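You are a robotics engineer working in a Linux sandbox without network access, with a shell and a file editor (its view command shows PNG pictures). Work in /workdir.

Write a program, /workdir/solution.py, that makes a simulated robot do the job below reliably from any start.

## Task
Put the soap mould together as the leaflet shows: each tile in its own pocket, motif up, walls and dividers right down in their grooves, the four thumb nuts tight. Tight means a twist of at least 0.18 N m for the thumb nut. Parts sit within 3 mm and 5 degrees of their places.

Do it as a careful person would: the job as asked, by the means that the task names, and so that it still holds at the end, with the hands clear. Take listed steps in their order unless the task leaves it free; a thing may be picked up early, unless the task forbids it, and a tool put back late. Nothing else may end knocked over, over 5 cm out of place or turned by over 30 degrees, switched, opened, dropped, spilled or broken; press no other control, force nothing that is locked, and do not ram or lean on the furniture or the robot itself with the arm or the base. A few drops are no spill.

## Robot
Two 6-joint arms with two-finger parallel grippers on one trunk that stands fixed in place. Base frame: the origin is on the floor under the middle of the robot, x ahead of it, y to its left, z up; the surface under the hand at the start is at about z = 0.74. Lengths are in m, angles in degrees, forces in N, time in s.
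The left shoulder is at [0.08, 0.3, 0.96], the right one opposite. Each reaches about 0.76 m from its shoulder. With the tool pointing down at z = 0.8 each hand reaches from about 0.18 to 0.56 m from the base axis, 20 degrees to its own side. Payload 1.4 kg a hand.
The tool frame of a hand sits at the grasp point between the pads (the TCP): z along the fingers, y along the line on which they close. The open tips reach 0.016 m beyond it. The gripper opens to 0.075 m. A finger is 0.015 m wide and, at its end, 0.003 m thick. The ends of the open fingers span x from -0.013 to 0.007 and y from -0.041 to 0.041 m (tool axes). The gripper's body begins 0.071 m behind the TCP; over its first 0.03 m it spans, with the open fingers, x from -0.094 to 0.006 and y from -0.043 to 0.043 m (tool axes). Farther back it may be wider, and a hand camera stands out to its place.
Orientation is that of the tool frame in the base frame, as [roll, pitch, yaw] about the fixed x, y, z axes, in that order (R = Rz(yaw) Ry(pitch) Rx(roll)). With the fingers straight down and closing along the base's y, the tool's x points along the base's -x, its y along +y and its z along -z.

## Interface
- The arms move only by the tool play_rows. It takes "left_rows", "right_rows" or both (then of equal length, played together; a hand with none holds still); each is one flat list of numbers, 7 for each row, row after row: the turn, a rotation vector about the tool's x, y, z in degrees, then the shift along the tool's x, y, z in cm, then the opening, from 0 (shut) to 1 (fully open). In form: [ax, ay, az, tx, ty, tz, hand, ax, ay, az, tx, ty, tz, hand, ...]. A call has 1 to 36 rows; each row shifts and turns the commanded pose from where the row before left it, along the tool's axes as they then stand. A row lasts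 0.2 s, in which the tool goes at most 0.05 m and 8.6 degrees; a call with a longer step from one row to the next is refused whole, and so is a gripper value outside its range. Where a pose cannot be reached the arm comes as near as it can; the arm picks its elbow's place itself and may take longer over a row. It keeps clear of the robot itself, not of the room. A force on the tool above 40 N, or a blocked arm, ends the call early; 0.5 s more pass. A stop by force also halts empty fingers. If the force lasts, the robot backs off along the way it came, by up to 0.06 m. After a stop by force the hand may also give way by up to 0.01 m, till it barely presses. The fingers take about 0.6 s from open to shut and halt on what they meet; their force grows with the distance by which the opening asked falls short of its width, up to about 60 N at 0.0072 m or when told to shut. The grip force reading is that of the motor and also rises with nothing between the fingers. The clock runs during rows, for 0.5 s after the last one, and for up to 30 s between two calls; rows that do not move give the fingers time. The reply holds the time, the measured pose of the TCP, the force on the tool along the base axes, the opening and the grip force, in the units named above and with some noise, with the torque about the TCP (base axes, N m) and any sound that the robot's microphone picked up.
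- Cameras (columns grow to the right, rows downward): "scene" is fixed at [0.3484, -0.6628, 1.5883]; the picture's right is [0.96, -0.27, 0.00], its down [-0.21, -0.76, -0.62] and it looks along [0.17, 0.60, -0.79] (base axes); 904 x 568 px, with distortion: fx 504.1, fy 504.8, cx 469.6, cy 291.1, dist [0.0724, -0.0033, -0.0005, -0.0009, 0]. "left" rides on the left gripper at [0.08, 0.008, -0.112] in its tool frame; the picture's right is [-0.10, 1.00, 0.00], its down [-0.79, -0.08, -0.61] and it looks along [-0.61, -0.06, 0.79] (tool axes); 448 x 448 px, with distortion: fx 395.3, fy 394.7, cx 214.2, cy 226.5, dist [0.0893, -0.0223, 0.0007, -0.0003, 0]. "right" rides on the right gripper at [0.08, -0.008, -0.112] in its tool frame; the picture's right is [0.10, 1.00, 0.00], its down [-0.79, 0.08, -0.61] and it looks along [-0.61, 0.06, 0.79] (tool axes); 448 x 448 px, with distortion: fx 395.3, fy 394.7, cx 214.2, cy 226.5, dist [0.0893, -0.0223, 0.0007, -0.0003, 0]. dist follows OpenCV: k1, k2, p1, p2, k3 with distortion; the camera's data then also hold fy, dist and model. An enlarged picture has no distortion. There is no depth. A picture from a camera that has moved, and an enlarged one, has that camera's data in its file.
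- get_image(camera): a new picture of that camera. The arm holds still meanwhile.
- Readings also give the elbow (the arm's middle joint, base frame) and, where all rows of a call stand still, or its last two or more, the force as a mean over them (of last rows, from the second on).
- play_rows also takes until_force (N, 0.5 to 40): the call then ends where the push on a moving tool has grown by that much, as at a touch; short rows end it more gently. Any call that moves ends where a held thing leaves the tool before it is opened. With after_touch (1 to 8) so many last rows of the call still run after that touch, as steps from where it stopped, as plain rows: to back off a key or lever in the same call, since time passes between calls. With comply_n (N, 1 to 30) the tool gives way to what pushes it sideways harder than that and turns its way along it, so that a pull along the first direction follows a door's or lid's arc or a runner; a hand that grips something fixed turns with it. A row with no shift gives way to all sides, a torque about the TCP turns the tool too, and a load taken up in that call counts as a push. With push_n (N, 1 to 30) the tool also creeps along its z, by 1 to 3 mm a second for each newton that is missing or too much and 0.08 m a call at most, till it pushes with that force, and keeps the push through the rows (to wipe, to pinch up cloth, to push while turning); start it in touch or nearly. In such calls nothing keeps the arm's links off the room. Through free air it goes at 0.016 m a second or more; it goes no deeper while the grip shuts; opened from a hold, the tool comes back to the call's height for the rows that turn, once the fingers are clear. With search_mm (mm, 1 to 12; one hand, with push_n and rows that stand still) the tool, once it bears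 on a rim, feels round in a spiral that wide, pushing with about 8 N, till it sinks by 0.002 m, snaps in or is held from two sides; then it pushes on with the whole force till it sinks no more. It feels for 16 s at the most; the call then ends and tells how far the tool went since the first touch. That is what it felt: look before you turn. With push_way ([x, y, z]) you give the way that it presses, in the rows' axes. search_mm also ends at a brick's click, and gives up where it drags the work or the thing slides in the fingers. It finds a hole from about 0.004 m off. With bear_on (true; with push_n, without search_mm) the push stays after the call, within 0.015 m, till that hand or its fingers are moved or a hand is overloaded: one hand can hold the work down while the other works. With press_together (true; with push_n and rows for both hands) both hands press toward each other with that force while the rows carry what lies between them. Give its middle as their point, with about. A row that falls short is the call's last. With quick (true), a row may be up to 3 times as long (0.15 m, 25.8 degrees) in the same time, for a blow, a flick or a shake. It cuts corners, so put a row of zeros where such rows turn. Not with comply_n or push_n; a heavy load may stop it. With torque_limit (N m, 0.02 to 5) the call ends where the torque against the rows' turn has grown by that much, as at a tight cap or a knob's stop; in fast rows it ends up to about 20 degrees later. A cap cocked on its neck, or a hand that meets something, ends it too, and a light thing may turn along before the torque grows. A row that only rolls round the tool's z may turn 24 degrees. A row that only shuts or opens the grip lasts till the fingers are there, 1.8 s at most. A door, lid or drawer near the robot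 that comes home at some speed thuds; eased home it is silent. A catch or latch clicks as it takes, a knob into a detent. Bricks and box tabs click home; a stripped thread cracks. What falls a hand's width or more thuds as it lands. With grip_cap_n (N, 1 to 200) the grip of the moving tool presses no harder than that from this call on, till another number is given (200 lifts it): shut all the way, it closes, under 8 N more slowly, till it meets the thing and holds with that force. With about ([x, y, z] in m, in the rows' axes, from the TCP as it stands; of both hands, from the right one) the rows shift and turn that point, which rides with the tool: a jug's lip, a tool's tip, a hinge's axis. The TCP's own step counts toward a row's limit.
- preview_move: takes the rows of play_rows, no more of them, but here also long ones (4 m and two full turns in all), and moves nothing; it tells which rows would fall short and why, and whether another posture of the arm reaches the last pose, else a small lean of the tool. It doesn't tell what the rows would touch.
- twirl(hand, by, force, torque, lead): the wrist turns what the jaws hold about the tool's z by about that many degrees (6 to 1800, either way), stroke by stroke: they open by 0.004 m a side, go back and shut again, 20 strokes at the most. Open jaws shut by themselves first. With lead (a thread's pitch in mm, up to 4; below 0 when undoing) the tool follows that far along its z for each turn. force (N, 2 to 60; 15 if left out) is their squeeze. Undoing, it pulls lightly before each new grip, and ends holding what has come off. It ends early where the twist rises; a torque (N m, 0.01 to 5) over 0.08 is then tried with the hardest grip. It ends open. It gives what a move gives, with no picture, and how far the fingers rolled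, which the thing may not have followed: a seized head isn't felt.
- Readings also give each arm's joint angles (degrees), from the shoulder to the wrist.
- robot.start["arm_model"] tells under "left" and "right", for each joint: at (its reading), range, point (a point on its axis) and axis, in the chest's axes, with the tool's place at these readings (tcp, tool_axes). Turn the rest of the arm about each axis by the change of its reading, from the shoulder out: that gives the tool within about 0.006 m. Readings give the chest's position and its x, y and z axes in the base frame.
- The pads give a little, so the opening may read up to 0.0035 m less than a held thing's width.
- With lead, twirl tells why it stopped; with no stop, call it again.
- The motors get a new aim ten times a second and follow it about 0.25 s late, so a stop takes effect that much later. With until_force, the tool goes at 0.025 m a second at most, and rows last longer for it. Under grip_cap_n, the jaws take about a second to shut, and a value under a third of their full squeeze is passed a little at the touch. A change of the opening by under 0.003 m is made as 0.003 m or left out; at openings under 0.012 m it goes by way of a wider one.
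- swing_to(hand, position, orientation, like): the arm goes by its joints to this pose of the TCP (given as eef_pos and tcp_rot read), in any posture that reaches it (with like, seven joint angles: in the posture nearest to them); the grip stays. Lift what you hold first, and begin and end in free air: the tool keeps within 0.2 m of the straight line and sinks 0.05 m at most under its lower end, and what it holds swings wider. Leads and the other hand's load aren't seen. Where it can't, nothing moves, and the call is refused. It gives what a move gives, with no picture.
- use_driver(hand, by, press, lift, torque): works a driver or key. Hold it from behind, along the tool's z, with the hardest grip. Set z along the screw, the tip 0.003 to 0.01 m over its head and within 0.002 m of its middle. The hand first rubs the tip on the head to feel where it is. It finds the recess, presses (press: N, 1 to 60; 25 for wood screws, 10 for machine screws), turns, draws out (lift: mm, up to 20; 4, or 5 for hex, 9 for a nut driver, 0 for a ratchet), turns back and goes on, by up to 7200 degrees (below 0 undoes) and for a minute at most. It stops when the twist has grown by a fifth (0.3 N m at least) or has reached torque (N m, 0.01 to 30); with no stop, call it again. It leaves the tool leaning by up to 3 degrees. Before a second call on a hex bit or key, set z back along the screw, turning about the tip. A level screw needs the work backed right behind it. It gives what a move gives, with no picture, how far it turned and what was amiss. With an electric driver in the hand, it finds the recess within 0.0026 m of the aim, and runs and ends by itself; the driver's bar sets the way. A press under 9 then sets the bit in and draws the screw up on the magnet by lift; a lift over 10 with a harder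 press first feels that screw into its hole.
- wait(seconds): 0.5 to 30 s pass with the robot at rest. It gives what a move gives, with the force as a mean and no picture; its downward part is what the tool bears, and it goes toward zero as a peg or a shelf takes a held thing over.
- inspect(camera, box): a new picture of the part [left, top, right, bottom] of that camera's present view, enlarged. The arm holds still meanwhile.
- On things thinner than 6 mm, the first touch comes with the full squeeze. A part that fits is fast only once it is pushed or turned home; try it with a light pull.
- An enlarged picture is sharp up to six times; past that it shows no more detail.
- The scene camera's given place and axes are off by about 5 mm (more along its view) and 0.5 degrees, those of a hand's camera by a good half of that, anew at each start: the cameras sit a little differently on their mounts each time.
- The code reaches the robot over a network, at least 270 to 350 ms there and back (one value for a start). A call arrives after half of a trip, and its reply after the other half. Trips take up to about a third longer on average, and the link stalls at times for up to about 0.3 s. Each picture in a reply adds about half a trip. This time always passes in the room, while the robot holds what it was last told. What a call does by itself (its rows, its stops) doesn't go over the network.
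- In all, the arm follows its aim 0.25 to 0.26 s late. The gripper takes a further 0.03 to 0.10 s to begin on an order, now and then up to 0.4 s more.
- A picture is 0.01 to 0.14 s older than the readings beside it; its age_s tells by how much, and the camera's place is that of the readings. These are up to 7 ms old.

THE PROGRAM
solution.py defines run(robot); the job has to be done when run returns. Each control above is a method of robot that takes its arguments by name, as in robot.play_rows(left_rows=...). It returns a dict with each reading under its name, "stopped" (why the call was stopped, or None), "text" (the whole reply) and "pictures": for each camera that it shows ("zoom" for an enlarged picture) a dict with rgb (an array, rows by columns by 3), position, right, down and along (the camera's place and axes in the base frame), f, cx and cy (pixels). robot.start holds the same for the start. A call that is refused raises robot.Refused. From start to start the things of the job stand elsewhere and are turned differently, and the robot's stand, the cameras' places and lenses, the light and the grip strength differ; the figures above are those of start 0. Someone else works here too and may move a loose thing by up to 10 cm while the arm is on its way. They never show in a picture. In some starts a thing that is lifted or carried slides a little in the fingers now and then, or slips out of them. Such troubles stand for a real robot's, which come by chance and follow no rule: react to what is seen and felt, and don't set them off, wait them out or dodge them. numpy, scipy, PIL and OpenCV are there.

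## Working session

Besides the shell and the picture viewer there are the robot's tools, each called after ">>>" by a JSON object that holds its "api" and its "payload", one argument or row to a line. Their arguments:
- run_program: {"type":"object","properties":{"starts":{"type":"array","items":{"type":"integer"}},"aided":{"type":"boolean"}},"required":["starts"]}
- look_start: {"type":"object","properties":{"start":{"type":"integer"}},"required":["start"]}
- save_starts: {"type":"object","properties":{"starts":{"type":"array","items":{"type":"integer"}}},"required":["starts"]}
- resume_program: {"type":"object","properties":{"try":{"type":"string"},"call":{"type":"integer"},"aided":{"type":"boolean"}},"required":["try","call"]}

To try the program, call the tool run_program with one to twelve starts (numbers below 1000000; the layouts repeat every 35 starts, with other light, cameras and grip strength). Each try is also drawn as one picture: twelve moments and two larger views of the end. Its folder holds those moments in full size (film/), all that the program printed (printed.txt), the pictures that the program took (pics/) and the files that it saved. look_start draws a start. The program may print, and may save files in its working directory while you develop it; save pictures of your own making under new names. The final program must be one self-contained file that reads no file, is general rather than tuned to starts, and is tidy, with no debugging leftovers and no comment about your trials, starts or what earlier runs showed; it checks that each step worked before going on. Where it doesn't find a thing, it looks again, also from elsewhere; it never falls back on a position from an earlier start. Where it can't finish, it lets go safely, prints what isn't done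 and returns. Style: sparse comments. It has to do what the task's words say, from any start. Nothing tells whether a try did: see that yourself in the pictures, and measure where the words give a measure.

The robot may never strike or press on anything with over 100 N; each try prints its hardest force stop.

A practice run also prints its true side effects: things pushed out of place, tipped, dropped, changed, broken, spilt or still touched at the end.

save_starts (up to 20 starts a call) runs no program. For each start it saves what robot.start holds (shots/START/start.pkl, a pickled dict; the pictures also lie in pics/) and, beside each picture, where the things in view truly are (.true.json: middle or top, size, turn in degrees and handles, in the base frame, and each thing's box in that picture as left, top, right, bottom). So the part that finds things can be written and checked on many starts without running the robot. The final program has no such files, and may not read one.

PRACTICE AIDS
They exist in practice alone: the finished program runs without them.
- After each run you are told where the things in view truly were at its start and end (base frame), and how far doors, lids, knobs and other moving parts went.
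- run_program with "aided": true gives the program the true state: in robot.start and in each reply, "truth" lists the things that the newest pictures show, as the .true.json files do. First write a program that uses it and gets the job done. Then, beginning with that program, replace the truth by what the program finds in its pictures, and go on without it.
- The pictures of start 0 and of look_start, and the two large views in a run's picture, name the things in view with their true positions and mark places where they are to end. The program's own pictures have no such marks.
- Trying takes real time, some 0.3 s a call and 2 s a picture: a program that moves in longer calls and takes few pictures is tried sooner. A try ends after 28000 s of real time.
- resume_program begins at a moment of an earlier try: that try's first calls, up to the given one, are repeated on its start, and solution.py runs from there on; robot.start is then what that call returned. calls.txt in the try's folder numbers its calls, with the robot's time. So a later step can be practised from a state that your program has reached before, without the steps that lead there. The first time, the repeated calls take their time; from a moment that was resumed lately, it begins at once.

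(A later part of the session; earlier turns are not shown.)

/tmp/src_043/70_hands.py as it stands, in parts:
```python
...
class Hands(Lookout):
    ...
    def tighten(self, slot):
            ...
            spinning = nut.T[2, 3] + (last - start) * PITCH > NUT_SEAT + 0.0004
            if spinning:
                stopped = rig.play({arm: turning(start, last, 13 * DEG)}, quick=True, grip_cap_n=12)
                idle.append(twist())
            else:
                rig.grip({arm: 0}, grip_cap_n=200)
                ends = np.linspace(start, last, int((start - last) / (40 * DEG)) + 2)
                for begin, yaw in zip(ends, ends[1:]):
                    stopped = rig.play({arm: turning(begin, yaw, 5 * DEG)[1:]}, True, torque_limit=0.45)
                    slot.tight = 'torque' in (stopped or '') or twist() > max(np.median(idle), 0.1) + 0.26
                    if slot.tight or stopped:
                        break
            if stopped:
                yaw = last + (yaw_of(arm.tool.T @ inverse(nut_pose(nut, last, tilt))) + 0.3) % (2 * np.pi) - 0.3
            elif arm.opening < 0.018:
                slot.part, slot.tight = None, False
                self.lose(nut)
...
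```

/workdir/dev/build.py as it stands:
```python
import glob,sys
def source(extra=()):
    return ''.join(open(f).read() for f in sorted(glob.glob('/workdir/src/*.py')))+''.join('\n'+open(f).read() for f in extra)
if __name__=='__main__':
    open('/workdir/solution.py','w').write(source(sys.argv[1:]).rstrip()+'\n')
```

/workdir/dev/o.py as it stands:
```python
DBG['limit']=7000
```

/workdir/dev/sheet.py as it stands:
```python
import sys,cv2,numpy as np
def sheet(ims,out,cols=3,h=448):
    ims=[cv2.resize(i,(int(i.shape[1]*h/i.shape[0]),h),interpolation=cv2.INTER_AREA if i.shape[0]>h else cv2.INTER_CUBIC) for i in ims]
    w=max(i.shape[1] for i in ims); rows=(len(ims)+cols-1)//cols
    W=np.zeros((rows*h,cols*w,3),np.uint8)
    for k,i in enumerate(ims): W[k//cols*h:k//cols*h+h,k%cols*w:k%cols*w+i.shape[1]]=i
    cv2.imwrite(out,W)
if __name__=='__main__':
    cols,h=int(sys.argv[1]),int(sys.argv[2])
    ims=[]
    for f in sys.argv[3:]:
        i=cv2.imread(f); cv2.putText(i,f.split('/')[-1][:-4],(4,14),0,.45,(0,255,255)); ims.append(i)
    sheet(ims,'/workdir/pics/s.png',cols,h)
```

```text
l is not in its place; long wall is not in its place; end wall is not in its place; end wall is not in its place; long divider is not in its place; cross divider is not in its place; cross divider is not in its place; bar is not in its place; bar is not in its place; nut is not in its place; nut is not in its place; nut is not in its place; nut is not in its place
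[2 3s] END 0 done; MB 73 cpu 0
                                                                                                                                                                                                                                                                                                                                                                                                                                                                                                                                                                                                                                                                                                                                                                                                                                                                                                                                                                                                                                                                                                                                                                                                                                                                                                                                                                                                                                                                                                                                                                                                                                                                                                                                                                                                                                                                                                                                                                                                                                                                                                                                                                                    .

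start 121: the program ran to its end; ended at 6 s after 2 calls; force stops 0; side effects: none; picture: runs/043_start121/film.png
truly, at the start (base frame, m): mould base middle [0.483, -0.148, 0.786], turned -180.0 degrees; pink motif tile middle [0.428, -0.458, 0.747], turned 44.0 degrees; yellow motif tile middle [0.335, -0.615, 0.747], turned -32.0 degrees; teal motif tile middle [0.398, -0.373, 0.747], turned -95.0 degrees; purple motif tile middle [0.291, -0.326, 0.747], turned 5.0 degrees; orange motif tile middle [0.468, -0.613, 0.747], turned 101.0 degrees; blue motif tile middle [0.311, -0.485, 0.747], turned -121.0 degrees; long wall middle [0.271, 0.211, 0.765], turned -90.0 degrees; end wall middle [0.317, 0.143, 0.765], turned 87.0 degrees; cross divider middle [0.542, 0.203, 0.771], turned -84.0 degrees; clamp bar middle [0.67, -0.429, 0.745], turned -69.0 degrees; long wall middle [0.357, 0.201, 0.765], turned 91.0 degrees; end wall middle [0.419, 0.091, 0.765], turned -93.0 degrees; cross divider middle [0.582, 0.207, 0.771], turned -84.0 degrees; clamp bar middle [0.549, -0.448, 0.745], turned 108.0 degrees; long divider middle [0.502, 0.199, 0.771], turned -84.0 degrees
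truly, at the end (base frame, m): mould base middle [0.483, -0.148, 0.786], turned -180.0 degrees; pink motif tile middle [0.428, -0.458, 0.747], turned 44.0 degrees; yellow motif tile middle [0.335, -0.615, 0.747], turned -32.0 degrees; teal motif tile middle [0.398, -0.373, 0.747], turned -95.0 degrees; purple motif tile middle [0.291, -0.326, 0.747], turned 5.0 degrees; orange motif tile middle [0.468, -0.613, 0.747], turned 101.0 degrees; blue motif tile middle [0.311, -0.485, 0.747], turned -121.0 degrees; long wall middle [0.271, 0.211, 0.765], turned -90.0 degrees; end wall middle [0.317, 0.143, 0.765], turned 87.0 degrees; cross divider middle [0.542, 0.203, 0.771], turned -84.0 degrees; clamp bar middle [0.67, -0.429, 0.745], turned -69.0 degrees; long wall middle [0.357, 0.201, 0.765], turned 91.0 degrees; end wall middle [0.419, 0.091, 0.765], turned -93.0 degrees; cross divider middle [0.582, 0.207, 0.771], turned -84.0 degrees; clamp bar middle [0.549, -0.448, 0.745], turned 108.0 degrees; long divider middle [0.502, 0.199, 0.771], turned -84.0 degrees
l is not in its place; long wall is not in its place; end wall is not in its place; end wall is not in its place; long divider is not in its place; cross divider is not in its place; cross divider is not in its place; bar is not in its place; bar is not in its place; nut is not in its place; nut is not in its place; nut is not in its place; nut is not in its place
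[2 3s] END 0 done; MB 73 cpu 0
                                                                                                                                                                                                                                                                                                                                                                                                                                                                                                                                                                                                                                                                                                                                                                                                                                                                                                                                                                                                                                                                                                                                                                                                                                                                                                                                                                                                                                                                                                                                                                                                                                                                                                                                                                                                                                                                                                                                                                                                                                                                                                                                                                                    .

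start 122: the program ran to its end; ended at 5 s after 2 calls; force stops 0; side effects: none; picture: runs/043_start122/film.png
truly, at the start (base frame, m): mould base middle [0.57, -0.024, 0.786], turned 93.0 degrees; pink motif tile middle [0.572, -0.249, 0.747], turned -88.0 degrees; yellow motif tile middle [0.356, -0.437, 0.747], turned -77.0 degrees; teal motif tile middle [0.484, -0.236, 0.747], turned -92.0 degrees; purple motif tile middle [0.369, -0.17, 0.747], turned 26.0 degrees; orange motif tile middle [0.477, -0.349, 0.747], turned -100.0 degrees; blue motif tile middle [0.371, -0.343, 0.747], turned -116.0 degrees; long wall middle [0.325, 0.345, 0.765], turned -75.0 degrees; end wall middle [0.449, 0.235, 0.765], turned 90.0 degrees; cross divider middle [0.601, 0.228, 0.771], turned -84.0 degrees; clamp bar middle [0.574, -0.417, 0.745], turned -85.0 degrees; long wall middle [0.39, 0.27, 0.765], turned 90.0 degrees; end wall middle [0.514, 0.247, 0.765], turned -87.0 degrees; cross divider middle [0.641, 0.232, 0.771], turned -84.0 degrees; clamp bar middle [0.719, -0.314, 0.745], turned 44.0 degrees; long divider middle [0.561, 0.223, 0.771], turned -84.0 degrees
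truly, at the end (base frame, m): mould base middle [0.57, -0.024, 0.786], turned 93.0 degrees; pink motif tile middle [0.572, -0.249, 0.747], turned -88.0 degrees; yellow motif tile middle [0.356, -0.437, 0.747], turned -77.0 degrees; teal motif tile middle [0.484, -0.236, 0.747], turned -92.0 degrees; purple motif tile middle [0.369, -0.17, 0.747], turned 26.0 degrees; orange motif tile middle [0.477, -0.349, 0.747], turned -100.0 degrees; blue motif tile middle [0.371, -0.343, 0.747], turned -116.0 degrees; long wall middle [0.325, 0.345, 0.765], turned -75.0 degrees; end wall middle [0.449, 0.235, 0.765], turned 90.0 degrees; cross divider middle [0.601, 0.228, 0.771], turned -84.0 degrees; clamp bar middle [0.574, -0.417, 0.745], turned -85.0 degrees; long wall middle [0.39, 0.27, 0.765], turned 90.0 degrees; end wall middle [0.514, 0.247, 0.765], turned -87.0 degrees; cross divider middle [0.641, 0.232, 0.771], turned -84.0 degrees; clamp bar middle [0.719, -0.314, 0.745], turned 44.0 degrees; long divider middle [0.561, 0.223, 0.771], turned -84.0 degrees
l is not in its place; long wall is not in its place; end wall is not in its place; end wall is not in its place; long divider is not in its place; cross divider is not in its place; cross divider is not in its place; bar is not in its place; bar is not in its place; nut is not in its place; nut is not in its place; nut is not in its place; nut is not in its place
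[2 2s] END 0 done; MB 73 cpu 0
                                                                                                                                                                                                                                                                                                                                                                                                                                                                                                                                                                                                                                                                                                                                                                                                                                                                                                                                                                                                                                                                                                                                                                                                                                                                                                                                                                                                                                                                                                                                                                                                                                                                                                                                                                                                                                                                                                                                                                                                                                                                                                                                                                                    .

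start 123: the program ran to its end; ended at 4 s after 2 calls; force stops 0; side effects: none; picture: runs/043_start123/film.png
truly, at the start (base frame, m): mould base middle [0.541, 0.032, 0.786], turned -88.0 degrees; pink motif tile middle [0.663, -0.319, 0.747], turned -179.0 degrees; yellow motif tile middle [0.387, -0.42, 0.747], turned -126.0 degrees; teal motif tile middle [0.575, -0.188, 0.747], turned -169.0 degrees; purple motif tile middle [0.424, -0.177, 0.747], turned -107.0 degrees; orange motif tile middle [0.518, -0.363, 0.747], turned -70.0 degrees; blue motif tile middle [0.407, -0.28, 0.747], turned -136.0 degrees; long wall middle [0.383, 0.374, 0.765], turned 89.0 degrees; end wall middle [0.484, 0.307, 0.765], turned 92.0 degrees; cross divider middle [0.642, 0.367, 0.771], turned -78.0 degrees; clamp bar middle [0.545, -0.468, 0.745], turned -170.0 degrees; long wall middle [0.435, 0.366, 0.765], turned 88.0 degrees; end wall middle [0.545, 0.31, 0.765], turned -86.0 degrees; cross divider middle [0.681, 0.375, 0.771], turned -78.0 degrees; clamp bar middle [0.723, -0.027, 0.745], turned -68.0 degrees; long divider middle [0.603, 0.359, 0.771], turned -78.0 degrees
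truly, at the end (base frame, m): mould base middle [0.541, 0.032, 0.786], turned -88.0 degrees; pink motif tile middle [0.663, -0.319, 0.747], turned -179.0 degrees; yellow motif tile middle [0.387, -0.42, 0.747], turned -126.0 degrees; teal motif tile middle [0.575, -0.188, 0.747], turned -169.0 degrees; purple motif tile middle [0.424, -0.177, 0.747], turned -107.0 degrees; orange motif tile middle [0.518, -0.363, 0.747], turned -70.0 degrees; blue motif tile middle [0.407, -0.28, 0.747], turned -136.0 degrees; long wall middle [0.383, 0.374, 0.765], turned 89.0 degrees; end wall middle [0.484, 0.307, 0.765], turned 92.0 degrees; cross divider middle [0.642, 0.367, 0.771], turned -78.0 degrees; clamp bar middle [0.545, -0.468, 0.745], turned -170.0 degrees; long wall middle [0.435, 0.366, 0.765], turned 88.0 degrees; end wall middle [0.545, 0.31, 0.765], turned -86.0 degrees; cross divider middle [0.681, 0.375, 0.771], turned -78.0 degrees; clamp bar middle [0.723, -0.027, 0.745], turned -68.0 degrees; long divider middle [0.603, 0.359, 0.771], turned -78.0 degrees
l is not in its place; long wall is not in its place; end wall is not in its place; end wall is not in its place; long divider is not in its place; cross divider is not in its place; cross divider is not in its place; bar is not in its place; bar is not in its place; nut is not in its place; nut is not in its place; nut is not in its place; nut is not in its place
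[2 2s] END 0 done; MB 73 cpu 0
                                                                                                                                                                                                                                                                                                                                                                                                                                                                                                                                                                                                                                                                                                                                                                                                                                                                                                                                                                                                                                                                                                                                                                                                                                                                                                                                                                                                                                                                                                                                                                                                                                                                                                                                                                                                                                                                                                                                                                                                                                                                                                                                                                                    .

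start 124: the program ran to its end; ended at 5 s after 2 calls; force stops 0; side effects: none; picture: runs/043_start124/film.png
truly, at the start (base frame, m): mould base middle [0.688, -0.014, 0.786], turned 94.0 degrees; pink motif tile middle [0.564, -0.371, 0.747], turned -91.0 degrees; yellow motif tile middle [0.406, -0.466, 0.747], turned 58.0 degrees; teal motif tile middle [0.56, -0.248, 0.747], turned -47.0 degrees; purple motif tile middle [0.409, -0.23, 0.747], turned 90.0 degrees; orange motif tile middle [0.636, -0.499, 0.747], turned 19.0 degrees; blue motif tile middle [0.465, -0.379, 0.747], turned -95.0 degrees; long wall middle [0.379, 0.347, 0.765], turned 81.0 degrees; end wall middle [0.497, 0.22, 0.765], turned 96.0 degrees; cross divider middle [0.634, 0.262, 0.771], turned -72.0 degrees; clamp bar middle [0.485, -0.058, 0.745], turned 104.0 degrees; long wall middle [0.446, 0.255, 0.765], turned 87.0 degrees; end wall middle [0.539, 0.264, 0.765], turned -89.0 degrees; cross divider middle [0.672, 0.274, 0.771], turned -72.0 degrees; clamp bar middle [0.778, -0.38, 0.745], turned -127.0 degrees; long divider middle [0.596, 0.249, 0.771], turned -72.0 degrees
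truly, at the end (base frame, m): mould base middle [0.688, -0.014, 0.786], turned 94.0 degrees; pink motif tile middle [0.564, -0.371, 0.747], turned -91.0 degrees; yellow motif tile middle [0.406, -0.466, 0.747], turned 58.0 degrees; teal motif tile middle [0.56, -0.248, 0.747], turned -47.0 degrees; purple motif tile middle [0.409, -0.23, 0.747], turned 90.0 degrees; orange motif tile middle [0.636, -0.499, 0.747], turned 19.0 degrees; blue motif tile middle [0.465, -0.379, 0.747], turned -95.0 degrees; long wall middle [0.379, 0.347, 0.765], turned 81.0 degrees; end wall middle [0.497, 0.22, 0.765], turned 96.0 degrees; cross divider middle [0.634, 0.262, 0.771], turned -72.0 degrees; clamp bar middle [0.485, -0.058, 0.745], turned 104.0 degrees; long wall middle [0.446, 0.255, 0.765], turned 87.0 degrees; end wall middle [0.539, 0.264, 0.765], turned -89.0 degrees; cross divider middle [0.672, 0.274, 0.771], turned -72.0 degrees; clamp bar middle [0.778, -0.38, 0.745], turned -127.0 degrees; long divider middle [0.596, 0.249, 0.771], turned -72.0 degrees
l is not in its place; long wall is not in its place; end wall is not in its place; end wall is not in its place; long divider is not in its place; cross divider is not in its place; cross divider is not in its place; bar is not in its place; bar is not in its place; nut is not in its place; nut is not in its place; nut is not in its place; nut is not in its place
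[2 2s] END 0 done; MB 73 cpu 0
                                                                                                                                                                                                                                                                                                                                                                                                                                                                                                                                                                                                                                                                                                                                                                                                                                                                                                                                                                                                                                                                                                                                                                                                                                                                                                                                                                                                                                                                                                                                                                                                                                                                                                                                                                                                                                                                                                                                                                                                                                                                                                                                                                                    .

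start 127: the program ran to its end; ended at 4 s after 2 calls; force stops 0; side effects: none; picture: runs/043_start127/film.png
truly, at the start (base frame, m): mould base middle [0.506, 0.093, 0.786], turned -105.0 degrees; pink motif tile middle [0.433, -0.232, 0.747], turned -173.0 degrees; yellow motif tile middle [0.29, -0.414, 0.747], turned -84.0 degrees; teal motif tile middle [0.416, -0.121, 0.747], turned -100.0 degrees; purple motif tile middle [0.297, -0.17, 0.747], turned -69.0 degrees; orange motif tile middle [0.422, -0.351, 0.747], turned -155.0 degrees; blue motif tile middle [0.297, -0.326, 0.747], turned 125.0 degrees; long wall middle [0.281, 0.377, 0.765], turned -101.0 degrees; end wall middle [0.402, 0.395, 0.765], turned 86.0 degrees; cross divider middle [0.53, 0.371, 0.771], turned -88.0 degrees; clamp bar middle [0.517, -0.257, 0.745], turned -94.0 degrees; long wall middle [0.345, 0.386, 0.765], turned 91.0 degrees; end wall middle [0.436, 0.362, 0.765], turned -91.0 degrees; cross divider middle [0.57, 0.372, 0.771], turned -88.0 degrees; clamp bar middle [0.644, -0.25, 0.745], turned -75.0 degrees; long divider middle [0.49, 0.369, 0.771], turned -88.0 degrees
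truly, at the end (base frame, m): mould base middle [0.506, 0.093, 0.786], turned -105.0 degrees; yellow motif tile middle [0.29, -0.414, 0.747], turned -84.0 degrees; purple motif tile middle [0.297, -0.17, 0.747], turned -69.0 degrees; orange motif tile middle [0.422, -0.351, 0.747], turned -155.0 degrees; blue motif tile middle [0.297, -0.326, 0.747], turned 125.0 degrees; long wall middle [0.281, 0.377, 0.765], turned -101.0 degrees; end wall middle [0.402, 0.395, 0.765], turned 86.0 degrees; cross divider middle [0.53, 0.371, 0.771], turned -88.0 degrees; clamp bar middle [0.517, -0.257, 0.745], turned -94.0 degrees; long wall middle [0.345, 0.386, 0.765], turned 91.0 degrees; end wall middle [0.436, 0.362, 0.765], turned -91.0 degrees; cross divider middle [0.57, 0.372, 0.771], turned -88.0 degrees; clamp bar middle [0.644, -0.25, 0.745], turned -75.0 degrees; long divider middle [0.49, 0.369, 0.771], turned -88.0 degrees; thumb nut middle [0.285, 0.158, 0.747], turned -48.0 degrees; thumb nut middle [0.308, 0.062, 0.747], turned -92.0 degrees
l is not in its place; long wall is not in its place; end wall is not in its place; end wall is not in its place; long divider is not in its place; cross divider is not in its place; cross divider is not in its place; bar is not in its place; bar is not in its place; nut is not in its place; nut is not in its place; nut is not in its place; nut is not in its place
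[2 2s] END 0 done; MB 73 cpu 0
                                                                                                                                                                                                                                                                                                                                                                                                                                                                                                                                                                                                                                                                                                                                                                                                                                                                                                                                                                                                                                                                                                                                                                                                                                                                                                                                                                                                                                                                                                                                                                                                                                                                                                                                                                                                                                                                                                                                                                                                                                                                                                                                                                                    .

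start 128: the program ran to its end; ended at 6 s after 2 calls; force stops 0; side effects: none; picture: runs/043_start128/film.png
truly, at the start (base frame, m): mould base middle [0.454, -0.108, 0.786], turned 94.0 degrees; pink motif tile middle [0.433, -0.422, 0.747], turned -73.0 degrees; yellow motif tile middle [0.25, -0.58, 0.747], turned -139.0 degrees; teal motif tile middle [0.346, -0.321, 0.747], turned -72.0 degrees; purple motif tile middle [0.25, -0.357, 0.747], turned -105.0 degrees; orange motif tile middle [0.381, -0.515, 0.747], turned -171.0 degrees; blue motif tile middle [0.289, -0.464, 0.747], turned -70.0 degrees; long wall middle [0.23, 0.172, 0.765], turned -86.0 degrees; end wall middle [0.341, 0.154, 0.765], turned 92.0 degrees; cross divider middle [0.495, 0.193, 0.771], turned -120.0 degrees; clamp bar middle [0.615, -0.347, 0.745], turned 0.0 degrees; long wall middle [0.291, 0.207, 0.765], turned 96.0 degrees; end wall middle [0.383, 0.144, 0.765], turned -90.0 degrees; cross divider middle [0.53, 0.173, 0.771], turned -120.0 degrees; clamp bar middle [0.693, -0.471, 0.745], turned -137.0 degrees; long divider middle [0.461, 0.213, 0.771], turned -120.0 degrees
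truly, at the end (base frame, m): mould base middle [0.454, -0.108, 0.786], turned 94.0 degrees; pink motif tile middle [0.433, -0.422, 0.747], turned -73.0 degrees; yellow motif tile middle [0.25, -0.58, 0.747], turned -139.0 degrees; teal motif tile middle [0.346, -0.321, 0.747], turned -72.0 degrees; purple motif tile middle [0.25, -0.357, 0.747], turned -105.0 degrees; orange motif tile middle [0.381, -0.515, 0.747], turned -171.0 degrees; blue motif tile middle [0.289, -0.464, 0.747], turned -70.0 degrees; long wall middle [0.23, 0.172, 0.765], turned -86.0 degrees; end wall middle [0.341, 0.154, 0.765], turned 92.0 degrees; cross divider middle [0.495, 0.193, 0.771], turned -120.0 degrees; clamp bar middle [0.615, -0.347, 0.745], turned 0.0 degrees; long wall middle [0.291, 0.207, 0.765], turned 96.0 degrees; end wall middle [0.383, 0.144, 0.765], turned -90.0 degrees; cross divider middle [0.53, 0.173, 0.771], turned -120.0 degrees; clamp bar middle [0.693, -0.471, 0.745], turned -137.0 degrees; long divider middle [0.461, 0.213, 0.771], turned -120.0 degrees
l is not in its place; long wall is not in its place; end wall is not in its place; end wall is not in its place; long divider is not in its place; cross divider is not in its place; cross divider is not in its place; bar is not in its place; bar is not in its place; nut is not in its place; nut is not in its place; nut is not in its place; nut is not in its place
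[2 3s] END 0 done; MB 73 cpu 0
                                                                                                                                                                                                                                                                                                                                                                                                                                                                                                                                                                                                                                                                                                                                                                                                                                                                                                                                                                                                                                                                                                                                                                                                                                                                                                                                                                                                                                                                                                                                                                                                                                                                                                                                                                                                                                                                                                                                                                                                                                                                                                                                                                                    .

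start 130: the program ran to its end; ended at 5 s after 2 calls; force stops 0; side effects: none; picture: runs/043_start130/film.png
truly, at the start (base frame, m): mould base middle [0.533, -0.073, 0.786], turned -96.0 degrees; pink motif tile middle [0.472, -0.372, 0.747], turned 82.0 degrees; yellow motif tile middle [0.382, -0.471, 0.747], turned -92.0 degrees; teal motif tile middle [0.525, -0.283, 0.747], turned 83.0 degrees; purple motif tile middle [0.437, -0.259, 0.747], turned -90.0 degrees; orange motif tile middle [0.505, -0.544, 0.747], turned -13.0 degrees; blue motif tile middle [0.373, -0.364, 0.747], turned 92.0 degrees; long wall middle [0.368, 0.226, 0.765], turned 95.0 degrees; end wall middle [0.49, 0.229, 0.765], turned 98.0 degrees; cross divider middle [0.681, 0.194, 0.771], turned -109.0 degrees; clamp bar middle [0.768, -0.128, 0.745], turned 101.0 degrees; long wall middle [0.436, 0.264, 0.765], turned 93.0 degrees; end wall middle [0.567, 0.199, 0.765], turned -103.0 degrees; cross divider middle [0.718, 0.181, 0.771], turned -109.0 degrees; clamp bar middle [0.711, -0.325, 0.745], turned 179.0 degrees; long divider middle [0.643, 0.207, 0.771], turned -109.0 degrees
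truly, at the end (base frame, m): mould base middle [0.533, -0.073, 0.786], turned -96.0 degrees; pink motif tile middle [0.472, -0.372, 0.747], turned 82.0 degrees; yellow motif tile middle [0.382, -0.471, 0.747], turned -92.0 degrees; orange motif tile middle [0.505, -0.544, 0.747], turned -13.0 degrees; blue motif tile middle [0.373, -0.364, 0.747], turned 92.0 degrees; long wall middle [0.368, 0.226, 0.765], turned 95.0 degrees; end wall middle [0.49, 0.229, 0.765], turned 98.0 degrees; cross divider middle [0.681, 0.194, 0.771], turned -109.0 degrees; clamp bar middle [0.768, -0.128, 0.745], turned 101.0 degrees; long wall middle [0.436, 0.264, 0.765], turned 93.0 degrees; end wall middle [0.567, 0.199, 0.765], turned -103.0 degrees; cross divider middle [0.718, 0.181, 0.771], turned -109.0 degrees; clamp bar middle [0.711, -0.325, 0.745], turned 179.0 degrees; long divider middle [0.643, 0.207, 0.771], turned -109.0 degrees
l is not in its place; long wall is not in its place; end wall is not in its place; end wall is not in its place; long divider is not in its place; cross divider is not in its place; cross divider is not in its place; bar is not in its place; bar is not in its place; nut is not in its place; nut is not in its place; nut is not in its place; nut is not in its place
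[2 3s] END 0 done; MB 73 cpu 0
                                                                                                                                                                                                                                                                                                                                                                                                                                                                                                                                                                                                                                                                                                                                                                                                                                                                                                                                                                                                                                                                                                                                                                                                                                                                                                                                                                                                                                                                                                                                                                                                                                                                                                                                                                                                                                                                                                                                                                                                                                                                                                                                                                                    .
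```

```bash
cd /workdir && head -30 runs/043_start117/printed.txt | cut -c1-200
```

```text
[0 0s] > recover
CRASH Traceback (most recent call last):
  File "solution.py", line 2699, in work
    self.recover()
    ~~~~~~~~~~~~^^
  File "solution.py", line 2824, in g
    try: return f(self,*a,**k)
                ~^^^^^^^^^^^^^
  File "solution.py", line 2675, in recover
    self.prepare()
    ~~~~~~~~~~~~^^
  File "solution.py", line 1926, in prepare
    self.find_mount(arm)
    ~~~~~~~~~~~~~~~^^^^^
  File "solution.py", line 1871, in find_mount
    self.rig.grip({arm: WIDEST})
    ~~~~~~~~~~~~~^^^^^^^^^^^^^^^
  File "solution.py", line 854, in grip
    self.play({arm: [arm.aimed] * (3 if arm.asked == 0 else 1) for arm in widths}, True, **options)
    ~~~~~~~~~^^^^^^^^^^^^^^^^^^^^^^^^^^^^^^^^^^^^^^^^^^^^^^^^^^^^^^^^^^^^^^^^^^^^^^^^^^^^^^^^^^^^^^
TypeError: play() takes 2 positional arguments but 3 were given

Trouble: play() takes 2 positional arguments but 3 were given
[0 0s] > recover
CRASH Traceback (most recent call last):
  File "solution.py", line 2699, in work
    self.recover()
    ~~~~~~~~~~~~^^
  File "solution.py", line 2824, in g
    try: return f(self,*a,**k)
```

```bash
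cd /workdir && sed -i 's/for arm in widths}, True, \*\*options)/for arm in widths}, onward=True, **options)/' src/30_arm.py && sed -i 's/\[1:\]}, True, torque_limit/[1:]}, onward=True, torque_limit/' src/70_hands.py && grep -n "onward" src/*.py | cut -c1-170; grep -E "^\[[0-9]+ [0-9]+s\] (>|!!|DROP)" runs/042_start110/printed.txt | awk '{n=substr($1,2)+0} n>=640 && n<=1100' | cut -c1-130 | head -70; ls runs/042_start110/ck | sort -n | tr '\n' ' '
```

```text
src/30_arm.py:183:    def play(self, paths, onward=False, **options):
src/30_arm.py:186:        A path makes up for the error that the last one left, unless it goes onward from where that one aimed."""
src/30_arm.py:187:        for arm in paths if onward else ():
src/30_arm.py:267:        self.play({arm: [arm.aimed] * (3 if arm.asked == 0 else 1) for arm in widths}, onward=True, **options)
src/70_hands.py:226:                    stopped = rig.play({arm: turning(begin, yaw, 5 * DEG)[1:]}, onward=True, torque_limit=0.45)
src/70_hands.py:241:            rig.follow({arm: turning(yaw, start, 22 * DEG)}, onward=True, quick=True)
[640 1122s] !! in place the long divider slipped out of the fingers
[640 1122s] > recover
[640 1122s] > lose long divider(0.481,0.223,0.845,-117)
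[640 1122s] > search
[648 1135s] > draw_near long divider(0.489,0.258,0.746,-108)
[648 1135s] > pick left long divider(0.489,0.258,0.746,-108) cost 0.4 lean 0 tilt 15 at 3 open 23
[655 1143s] > place left slot long divider (0.000,0.000,0.020,0)
[675 1180s] > draw_near cross divider(0.566,0.236,0.746,-107)
[675 1180s] > pick left cross divider(0.566,0.236,0.746,-107) cost 1.2 lean 4 tilt 15 at -15 open 24
[686 1191s] > place left slot cross divider (0.029,0.000,0.020,-90)
[687 1197s] DROPPED cross divider (0.549,0.203,0.846,-122)
[688 1197s] !! in place the cross divider slipped out of the fingers
[688 1197s] > recover
[688 1197s] > lose cross divider(0.548,0.203,0.844,-122)
[688 1197s] > search
[694 1207s] > scrutinise cross divider(0.585,0.284,0.761,62)
[694 1207s] > bring cross divider(0.585,0.284,0.761,62) slot cross divider
[694 1207s] > draw_near cross divider(0.585,0.284,0.761,62)
[694 1213s] > slide left cross divider(0.585,0.284,0.761,62) (-0.009,-0.016,0.040,23) (-0.023,0.319,0.000,-46) 
[704 1229s] > bring cross divider(0.515,0.046,0.786,34) slot cross divider
[704 1229s] > draw_near cross divider(0.515,0.046,0.786,34)
[704 1230s] > hand_over right cross divider(0.515,0.046,0.786,34) cost 7.9 lean 0 tilt 90 at -68 open 61 left cross divider(0.515,
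[704 1230s] > pick right cross divider(0.515,0.046,0.786,34) cost 7.9 lean 0 tilt 90 at -68 open 61
[707 1236s] > lose rack(0.532,0.244,0.740,-108)
[707 1236s] > lose cross divider(0.515,0.046,0.786,34)
[707 1236s] !! in pick the cross divider is not where it was
[707 1236s] > recover
[708 1237s] > search
[722 1288s] > scrutinise cross divider(0.614,0.152,0.763,37)
[722 1288s] > bring cross divider(0.614,0.152,0.763,37) slot cross divider
[722 1288s] > draw_near cross divider(0.614,0.152,0.763,37)
[722 1293s] > bring cross divider(0.614,0.152,0.763,37) slot cross divider
[722 1293s] > draw_near cross divider(0.614,0.152,0.763,37)
[722 1298s] > slide left cross divider(0.614,0.152,0.763,37) (-0.018,-0.018,0.027,21) (-0.014,-0.017,0.000,0) 
[729 1312s] !! in slide the left arm cannot reach there
[729 1312s] > recover
[730 1313s] > search
[736 1322s] > bring cross divider(0.616,0.150,0.759,37) slot cross divider
[736 1322s] > draw_near cross divider(0.616,0.150,0.759,37)
[736 1327s] > slide left cross divider(0.616,0.150,0.759,37) (-0.013,-0.017,0.028,23) (-0.021,0.084,0.000,-10) 
[747 1340s] > lose cross divider(0.614,0.123,0.759,27)
[747 1340s] !! in slide the cross divider is not where it was
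[747 1340s] > recover
[748 1340s] > search
[764 1378s] > scrutinise cross divider(0.613,0.152,0.759,37)
[764 1378s] > bring cross divider(0.613,0.152,0.759,37) slot cross divider
[764 1378s] > draw_near cross divider(0.613,0.152,0.759,37)
[764 1384s] > slide left cross divider(0.613,0.152,0.759,37) (-0.027,-0.018,0.039,32) (0.026,0.271,0.000,-27) 
[774 1400s] > lose cross divider(0.600,0.112,0.760,10)
[774 1400s] !! in slide the cross divider is not where it was
[774 1400s] > recover
[775 1401s] > search
[781 1409s] > scrutinise cross divider(0.621,0.152,0.759,37)
[781 1409s] > bring cross divider(0.621,0.152,0.759,37) slot cross divider
[781 1409s] > draw_near cross divider(0.621,0.152,0.759,37)
[781 1413s] > bring cross divider(0.621,0.152,0.759,37) slot cross divider
[781 1413s] > draw_near cross divider(0.621,0.152,0.759,37)
[781 1418s] > slide left cross divider(0.621,0.152,0.759,37) (-0.059,-0.019,0.045,52) (0.055,0.341,0.000,-36) 
[790 1435s] > lose cross divider(0.547,0.086,0.764,1)
[790 1435s] > lose cross divider(0.547,0.086,0.764,1)
[790 1435s] !! in slide the cross divider is not where it was
[790 1435s] > recover
[791 1436s] > search
[799 1456s] > scrutinise cross divider(0.621,0.155,0.771,-143)
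[799 1456s] > bring cross divider(0.621,0.155,0.771,-143) slot cross divider
[799 1456s] > draw_near cross divider(0.621,0.155,0.771,-143)
[799 1461s] > pick left nut(0.457,0.117,0.740,-0) cost 0.4 lean 0 tilt 5 at -0 open 42
[807 1473s] > put_down left (0.381,0.262,0.740,2)
[813 1480s] > slide right cross divider(0.619,0.162,0.770,-144) (0.056,0.016,0.040,-59) (-0.195,0.003,0.000,0) 
[825 1503s] > lose cross divider(0.466,0.190,0.761,-150)
57.pkl 109.pkl 131.pkl 185.pkl 215.pkl 233.pkl 243.pkl 257.pkl 264.pkl 278.pkl 287.pkl 301.pkl 311.pkl 320.pkl 327.pkl 341.pkl 352.pkl 361.pkl 370.pkl 378.pkl 396.pkl 410.pkl 417.pkl 446.pkl 456.pkl 465.pkl 473.pkl 496.pkl 506.pkl 514.pkl 525.pkl 549.pkl 559.pkl 568.pkl 578.pkl 615.pkl 625.pkl 638.pkl 648.pkl 655.pkl 675.pkl 686.pkl 694.pkl 704.pkl 722.pkl 736.pkl 764.pkl 781.pkl 799.pkl 833.pkl 867.pkl 890.pkl 900.pkl 911.pkl 919.pkl 942.pkl 971.pkl 996.pkl 1014.pkl 1030.pkl 1062.pkl 1082.pkl 1095.pkl 1104.pkl 1113.pkl 1133.pkl 1143.pkl 1152.pkl 1173.pkl 1192.pkl 1215.pkl 1293.pkl 1310.pkl 1363.pkl 1416.pkl 1470.pkl 1524.pkl 
```

```bash
cd /workdir && python dev/build.py dev/debug.py dev/main.py dev/o.py && rm -rf /tmp/src_043 && cp -r src /tmp/src_044
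```

```text
(no output)
```

>>> {"api": "resume_program", "payload": {
  "try": "042_start110",
  "call": 694
}}

```text
start 110: the program ran to its end; ended at 3264 s after 657 calls; force stops 0; side effects: sm cross1 on the floor; picture: runs/044_start110/film.png
truly, at the start (base frame, m): mould base middle [0.534, -0.057, 0.786], turned 168.0 degrees; pink motif tile middle [0.451, -0.383, 0.747], turned -79.0 degrees; yellow motif tile middle [0.426, -0.547, 0.747], turned 174.0 degrees; teal motif tile middle [0.489, -0.269, 0.747], turned -62.0 degrees; purple motif tile middle [0.343, -0.316, 0.747], turned -80.0 degrees; orange motif tile middle [0.383, -0.466, 0.747], turned -91.0 degrees; blue motif tile middle [0.343, -0.393, 0.747], turned -97.0 degrees; long wall middle [0.325, 0.201, 0.765], turned -92.0 degrees; end wall middle [0.431, 0.184, 0.765], turned 100.0 degrees; cross divider middle [0.606, 0.235, 0.771], turned -107.0 degrees; long wall middle [0.375, 0.219, 0.765], turned 89.0 degrees; end wall middle [0.506, 0.27, 0.765], turned -91.0 degrees; cross divider middle [0.644, 0.223, 0.771], turned -107.0 degrees; clamp bar middle [0.719, -0.273, 0.745], turned -162.0 degrees; long divider middle [0.568, 0.246, 0.771], turned -107.0 degrees; thumb nut middle [0.327, 0.036, 0.747], turned -115.0 degrees
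truly, at the end (base frame, m): mould base middle [0.44, -0.03, 0.786], turned -176.0 degrees; pink motif tile middle [0.5, -0.065, 0.762], turned 4.0 degrees; yellow motif tile middle [0.444, -0.069, 0.762], turned 4.0 degrees; teal motif tile middle [0.386, -0.072, 0.762], turned 4.0 degrees; purple motif tile middle [0.495, 0.012, 0.762], turned 4.0 degrees; orange motif tile middle [0.439, 0.008, 0.762], turned 4.0 degrees; blue motif tile middle [0.381, 0.005, 0.762], turned 4.0 degrees; long wall middle [0.446, -0.114, 0.785], turned 4.0 degrees; end wall middle [0.352, -0.036, 0.785], turned -87.0 degrees; cross divider middle [0.413, -0.032, 0.785], turned 94.0 degrees; clamp bar middle [0.618, -0.491, 0.745], turned -67.0 degrees; long wall middle [0.436, 0.053, 0.785], turned -176.0 degrees; end wall middle [0.53, -0.025, 0.785], turned 94.0 degrees; cross divider middle [0.201, -0.185, 0.002], turned -124.0 degrees; long divider middle [0.442, -0.031, 0.785], turned -177.0 degrees; thumb nut middle [0.449, 0.093, 0.747], turned -173.0 degrees
n
[1288 2395s] > recover
[1288 2395s] > search
[1350 2573s]   found LOST ['cross divider']
Trouble: the cross divider is nowhere to be seen
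[1350 2573s] > recover
Not done: cross divider is not in its place; bar is not in its place; bar is not in its place; nut is not in its place; nut is not in its place; nut is not in its place; nut is not in its place
[1351 2587s] END 12 done; MB 214 cpu 539
                                                                                                                                                                                                                                                                                                                                                                                                                                                                                                                                                                                                                                                                                                                                                                                                                                                                                                                                                                                                                                                                                                                                                                                                                                                                                                                                                                                                                                                                                                                                                                                                                                                                                                                                                                                                                                                                                                                                                                                                                                                                                                                                                                                    .
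```

```bash
cd /workdir; grep -E "^\[[0-9]+ [0-9]+s\] (>|!!|DROP|  found|TEXT)|CRASH" runs/044_start110/printed.txt | grep -v "> recover\|> search\|> bring\|> scrut\|> draw_near" | cut -c1-170 | head -70
```

```text
[694 1044s] > slide left cross divider(0.585,0.284,0.761,62) (0.095,-0.005,0.037,168) (-0.028,-0.053,0.000,0) 
[695 1049s] TEXT ["left joints allow a turn about the tool's z of: [40.0, -60.0]"]
[697 1050s] TEXT ["left joints allow a turn about the tool's z of: [20.0, -60.0]"]
[704 1059s] > lose cross divider(0.541,0.198,0.769,73)
[704 1059s] !! in slide the cross divider is not where it was
[718 1084s]   found cross divider(0.569,0.246,0.760,73) LOST []
[718 1087s] > slide left cross divider(0.569,0.246,0.760,73) (0.098,-0.006,0.035,16) (-0.021,-0.067,0.000,0) 
[727 1101s] > lose cross divider(0.548,0.181,0.760,73)
[727 1101s] !! in slide the cross divider is not where it was
[734 1110s]   found cross divider(0.506,0.210,0.755,70) LOST []
[734 1110s] > pick left cross divider(0.506,0.210,0.755,70) cost 1.4 lean 0 tilt 15 at 15 open 23
[736 1115s] > lose cross divider(0.506,0.210,0.755,70)
[736 1115s] !! in pick the cross divider is not where it was
[743 1125s]   found cross divider(0.545,0.176,0.760,71) LOST []
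[743 1131s] > slide left cross divider(0.545,0.176,0.760,71) (-0.099,-0.007,0.037,172) (0.042,0.122,0.000,0) 
[752 1150s] > slide left cross divider(0.579,0.292,0.759,72) (0.098,-0.006,0.038,10) (-0.031,-0.097,0.000,0) 
[762 1166s] > lose cross divider(0.582,0.289,0.761,69)
[762 1166s] !! in slide the cross divider is not where it was
[769 1179s] > lose rack(0.514,0.236,0.740,-106)
[769 1192s]   found cross divider(0.531,0.207,0.761,-115) LOST []
[769 1198s] > slide right cross divider(0.531,0.207,0.761,-115) (0.100,0.006,0.038,-123) (0.020,0.044,0.000,0) 
[771 1213s] TEXT ["right joints allow a turn about the tool's z of: [30.0, -210.0]"]
[773 1214s] TEXT ["right joints allow a turn about the tool's z of: [30.0, -210.0]"]
[780 1222s] > lose cross divider(0.549,0.243,0.759,-113)
[780 1222s] !! in slide the cross divider is not where it was
[796 1253s]   found cross divider(0.549,0.242,0.760,66) LOST []
[796 1259s] > slide left cross divider(0.549,0.242,0.760,66) (-0.090,-0.007,0.031,19) (0.025,0.057,0.000,0) 
[803 1276s] > slide left cross divider(0.574,0.304,0.760,68) (0.097,-0.006,0.030,8) (-0.039,-0.096,0.000,0) 
[813 1288s] > lose cross divider(0.537,0.226,0.758,60)
[813 1288s] !! in slide the cross divider is not where it was
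[820 1300s] > lose rack(0.506,0.244,0.740,66)
[820 1313s]   found cross divider(0.529,0.216,0.759,57) LOST []
[820 1319s] > slide left cross divider(0.529,0.216,0.759,57) (-0.098,-0.005,0.024,-178) (0.049,0.076,0.000,0) 
[830 1345s] > slide left cross divider(0.553,0.253,0.766,58) (-0.099,-0.008,0.017,-177) (0.024,0.039,0.000,0) 
[840 1359s] > slide left cross divider(0.553,0.256,0.763,58) (0.090,-0.006,0.028,-160) (-0.038,-0.061,0.000,0) 
[851 1377s] > slide left cross divider(0.518,0.201,0.761,57) (-0.096,-0.005,0.031,-0) (0.059,0.091,0.000,0) 
[853 1383s] > lose nut(0.453,0.111,0.740,0)
[853 1383s] !! in slide the nut is not where it was
[862 1399s]   found nut(0.443,0.097,0.740,0) LOST []
[871 1419s] > slide left cross divider(0.518,0.201,0.761,57) (-0.096,-0.008,0.016,3) (0.059,0.091,0.000,0) 
[881 1438s] > slide left cross divider(0.521,0.209,0.764,57) (-0.100,-0.008,0.033,7) (0.054,0.084,0.000,0) 
[891 1454s] > slide left cross divider(0.519,0.211,0.773,57) (-0.095,-0.006,0.027,5) (0.054,0.082,0.000,0) 
[899 1467s] > slide left cross divider(0.521,0.218,0.784,57) (-0.096,-0.005,0.020,0) (0.049,0.075,0.000,0) 
[907 1476s] > pick left cross divider(0.525,0.221,0.792,57) cost 2.2 lean 0 tilt 10 at 16 open 23
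[909 1480s] > lose cross divider(0.525,0.221,0.792,57)
[909 1480s] !! in pick the cross divider is not where it was
[916 1490s]   found cross divider(0.519,0.204,0.758,-123) LOST []
[916 1495s] > slide left cross divider(0.519,0.204,0.758,-123) (0.096,0.008,0.016,-180) (0.057,0.088,0.000,0) 
[926 1512s] > slide left cross divider(0.534,0.231,0.760,-122) (0.095,0.006,0.019,-175) (0.039,0.063,0.000,0) 
[936 1527s] > slide left cross divider(0.540,0.242,0.759,-122) (0.099,0.004,0.025,-8) (0.032,0.052,0.000,0) 
[948 1546s] > slide left cross divider(0.538,0.238,0.755,-122) (0.099,0.009,0.033,-167) (0.034,0.056,0.000,0) 
[960 1564s] > slide left cross divider(0.536,0.240,0.760,-122) (0.100,0.008,0.025,-174) (0.034,0.055,0.000,0) 
[968 1577s] > slide left cross divider(0.537,0.240,0.759,-122) (0.091,0.009,0.032,-169) (0.034,0.054,0.000,0) 
[978 1591s] > slide left cross divider(0.537,0.239,0.760,-122) (0.099,0.009,0.016,-167) (0.034,0.055,0.000,0) 
[988 1605s] > slide left cross divider(0.534,0.235,0.764,-123) (-0.090,0.006,0.024,19) (-0.034,-0.053,0.000,0) 
[999 1621s] > hand_over right cross divider(0.505,0.190,0.761,-123) cost 16.6 lean 0 tilt 90 at 83 open 61 left cross divider(0.505,0.190,0.761,-123) cost 1.2 lean 0 tilt
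[999 1621s] > pick right cross divider(0.505,0.190,0.761,-123) cost 16.6 lean 0 tilt 90 at 83 open 61
[1014 1641s] TEXT ["left joints allow a turn about the tool's z of: [50.0, -190.0]", 'heard: thud', 'stopped in row 21 (right hand): the held thing left the tool; the com
[1014 1641s] !! in hand_over the cross divider slipped out of the fingers
[1014 1641s] > lose cross divider(0.381,0.033,0.963,-100)
[1015 1644s] TEXT ["left joints allow a turn about the tool's z of: [120.0, -120.0]", 'heard: thud']
[1069 1809s]   found LOST ['cross divider']
[1069 1809s] > pick left cross divider(0.439,0.162,0.746,58) cost 0.9 lean 0 tilt 15 at 15 open 23
[1078 1827s] > place left slot cross divider (0.029,0.000,0.020,90)
[1164 2050s]   found LOST ['cross divider']
[1226 2229s]   found LOST ['cross divider']
[1288 2395s]   found LOST ['cross divider']
[1350 2573s]   found LOST ['cross divider']
```

```bash
cd /workdir && cat dev/near.py | head -30; ls runs/044_start110/fits | sed -n 1,40p | tr '\n' ' '; ls runs/044_start110/pics | head -5; grep -n "'rack'" src/10_shapes.py; grep -n "RACK_SLOTS" src/10_shapes.py; W=200 bash dev/lg.sh 044 110 999 1015
```

```text
# near.py run start x y z from to [n] : crops of the hand pictures around a point (from/to = call numbers)
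import sys,glob,json,cv2,numpy as np,os
sys.path.insert(0,'/workdir/dev'); from sheet import sheet
run,start=sys.argv[1:3]; p=np.array(list(map(float,sys.argv[3:6]))); a,b=map(int,sys.argv[6:8]); n=int(sys.argv[8]) if len(sys.argv)>8 else 8
R=float(os.environ.get('R',0.05)); out=[]; d=f'/workdir/runs/{run}_start{start}/'
calls=[int(l.split()[0]) for l in open(d+'calls.txt') if 'get_image' in l or 'inspect' in l]
files=sorted(glob.glob(d+'pics/*.json'),key=lambda f:int(f.split('/')[-1].split('_')[0]))[3:]
for k,f in zip(calls[len(calls)-len(files):] if len(files)<len(calls) else calls,files):
    if not a<=k<=b: continue
    j=json.load(open(f)); d=p-np.array(j['position']); z=d@j['along']
    if z<0.05: continue
    u,v=j['cx']+j['f']*(d@j['right'])/z,j['cy']+j['f']*(d@j['down'])/z
    if 40<u<408 and 40<v<330: out.append((z,k,f,u,v,j['f']*R/z))
ims=[]
for z,k,f,u,v,r in sorted(sorted(out)[:n],key=lambda o:o[1]):
    i=cv2.getRectSubPix(cv2.imread(f[:-5]+'.png'),(int(2*r),int(2*r)),(u,v)); i=cv2.resize(i,(300,300),interpolation=cv2.INTER_CUBIC); cv2.putText(i,str(k)+f[:-5].split('_')[-1][0],(4,14),0,.45,(0,255,255)); ims.append(i)
sheet(ims,'/workdir/pics/s.png',4,300)
0696_sight.jpg 0698_sight.jpg 0703_sight.jpg 0704_sight.jpg 0720_sight.jpg 0722_sight.jpg 0727_sight.jpg 0736_sight.jpg 0745_sight.jpg 0747_sight.jpg 0752_sight.jpg 0754_sight.jpg 0756_sight.jpg 0761_sight.jpg 0762_sight.jpg 0772_sight.jpg 0774_sight.jpg 0779_sight.jpg 0780_sight.jpg 0798_sight.jpg 0803_sight.jpg 0805_sight.jpg 0807_sight.jpg 0812_sight.jpg 0813_sight.jpg 0822_sight.jpg 0824_sight.jpg 0829_sight.jpg 0830_sight.jpg 0832_sight.jpg 0834_sight.jpg 0839_sight.jpg 0840_sight.jpg 0842_sight.jpg 0844_sight.jpg 0846_sight.jpg 0851_sight.jpg 0853_sight.jpg 0873_sight.jpg 0875_sight.jpg 1000_left.json
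1000_left.png
1001_left.json
1001_left.png
1003_left.json
157:    'rack': rack_shape(),
96:RACK_SLOTS = (-0.04, 0, 0.04)
120:    outline, fill = notched(110, 0, 20, [(y / MM, 6.4, 14) for y in RACK_SLOTS])
[999 1621s] fit sight 0.80/81 base 0.00/0 [0 0 0 0 0 0.]|rack 0.00/0 [0 -0.4 0 0 0 -0.1]|nut 0.00/0 [0 0 0 0 0 0.] [0 0 0.1 0 0 0 ]
[999 1621s] > bring cross divider(0.505,0.190,0.761,-123) slot cross divider
[999 1621s] > draw_near cross divider(0.505,0.190,0.761,-123)
[999 1621s] > hand_over right cross divider(0.505,0.190,0.761,-123) cost 16.6 lean 0 tilt 90 at 83 open 61 left cross divider(0.505,0.190,0.761,-123) cost 1.2 lean 0 tilt 20 at 13 open 27 (0.378,0.036
[999 1621s] > pick right cross divider(0.505,0.190,0.761,-123) cost 16.6 lean 0 tilt 90 at 83 open 61
[1002 1627s] fit sight 0.73/293 base 0.00/0 [0 0 0 0 0 -0.]|rack 0.62/151 [-1.6 0 0 0 0 -0.4]|nut 0.00/5 [-1.2 -0.2 0 0 0 0 ] [0.5 -0.3 0.9 0 0 0 ]
[1004 1628s] fit sight 0.83/258 base 0.00/0 [0 0 0 0 0 0.]|rack 0.73/115 [-1.9 -1.1 0 0 0 0.1]|nut 0.00/0 [0 0 0 0 0 -0.] [1.1 0.3 0.4 0.2 0 -0.1]
[1006 1630s] fit sight 0.87/251 base 0.00/0 [0 0 0 0 0 -0.]|rack 0.82/105 [-2.7 -0.9 0 0 0 -0.1]|nut 0.00/0 [0 0 0 0 0 -0.] [1.1 0.2 0.5 0 0.1 0.1]
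[1014 1641s] STOPPED play_rows stopped in row 21 (right hand): the held thing left the tool; the commanded pose is now the measured one
[1014 1641s] TEXT ["left joints allow a turn about the tool's z of: [50.0, -190.0]", 'heard: thud', 'stopped in row 21 (right hand): the held thing left the tool; the commanded pose is now the measure
[1014 1641s] !! in hand_over the cross divider slipped out of the fingers
[1014 1641s] > recover
[1014 1641s] > lose cross divider(0.381,0.033,0.963,-100)
[1014 1641s] > search
[1015 1644s] TEXT ["left joints allow a turn about the tool's z of: [120.0, -120.0]", 'heard: thud']
```

```bash
cd /workdir && cd runs/044_start110/fits && python ../../../dev/sheet.py 4 380 0696_sight.jpg 0703_sight.jpg 0727_sight.jpg 0752_sight.jpg 0762_sight.jpg 0830_sight.jpg 0899_sight.jpg 1006_sight.jpg
```

```text
(no output)
```

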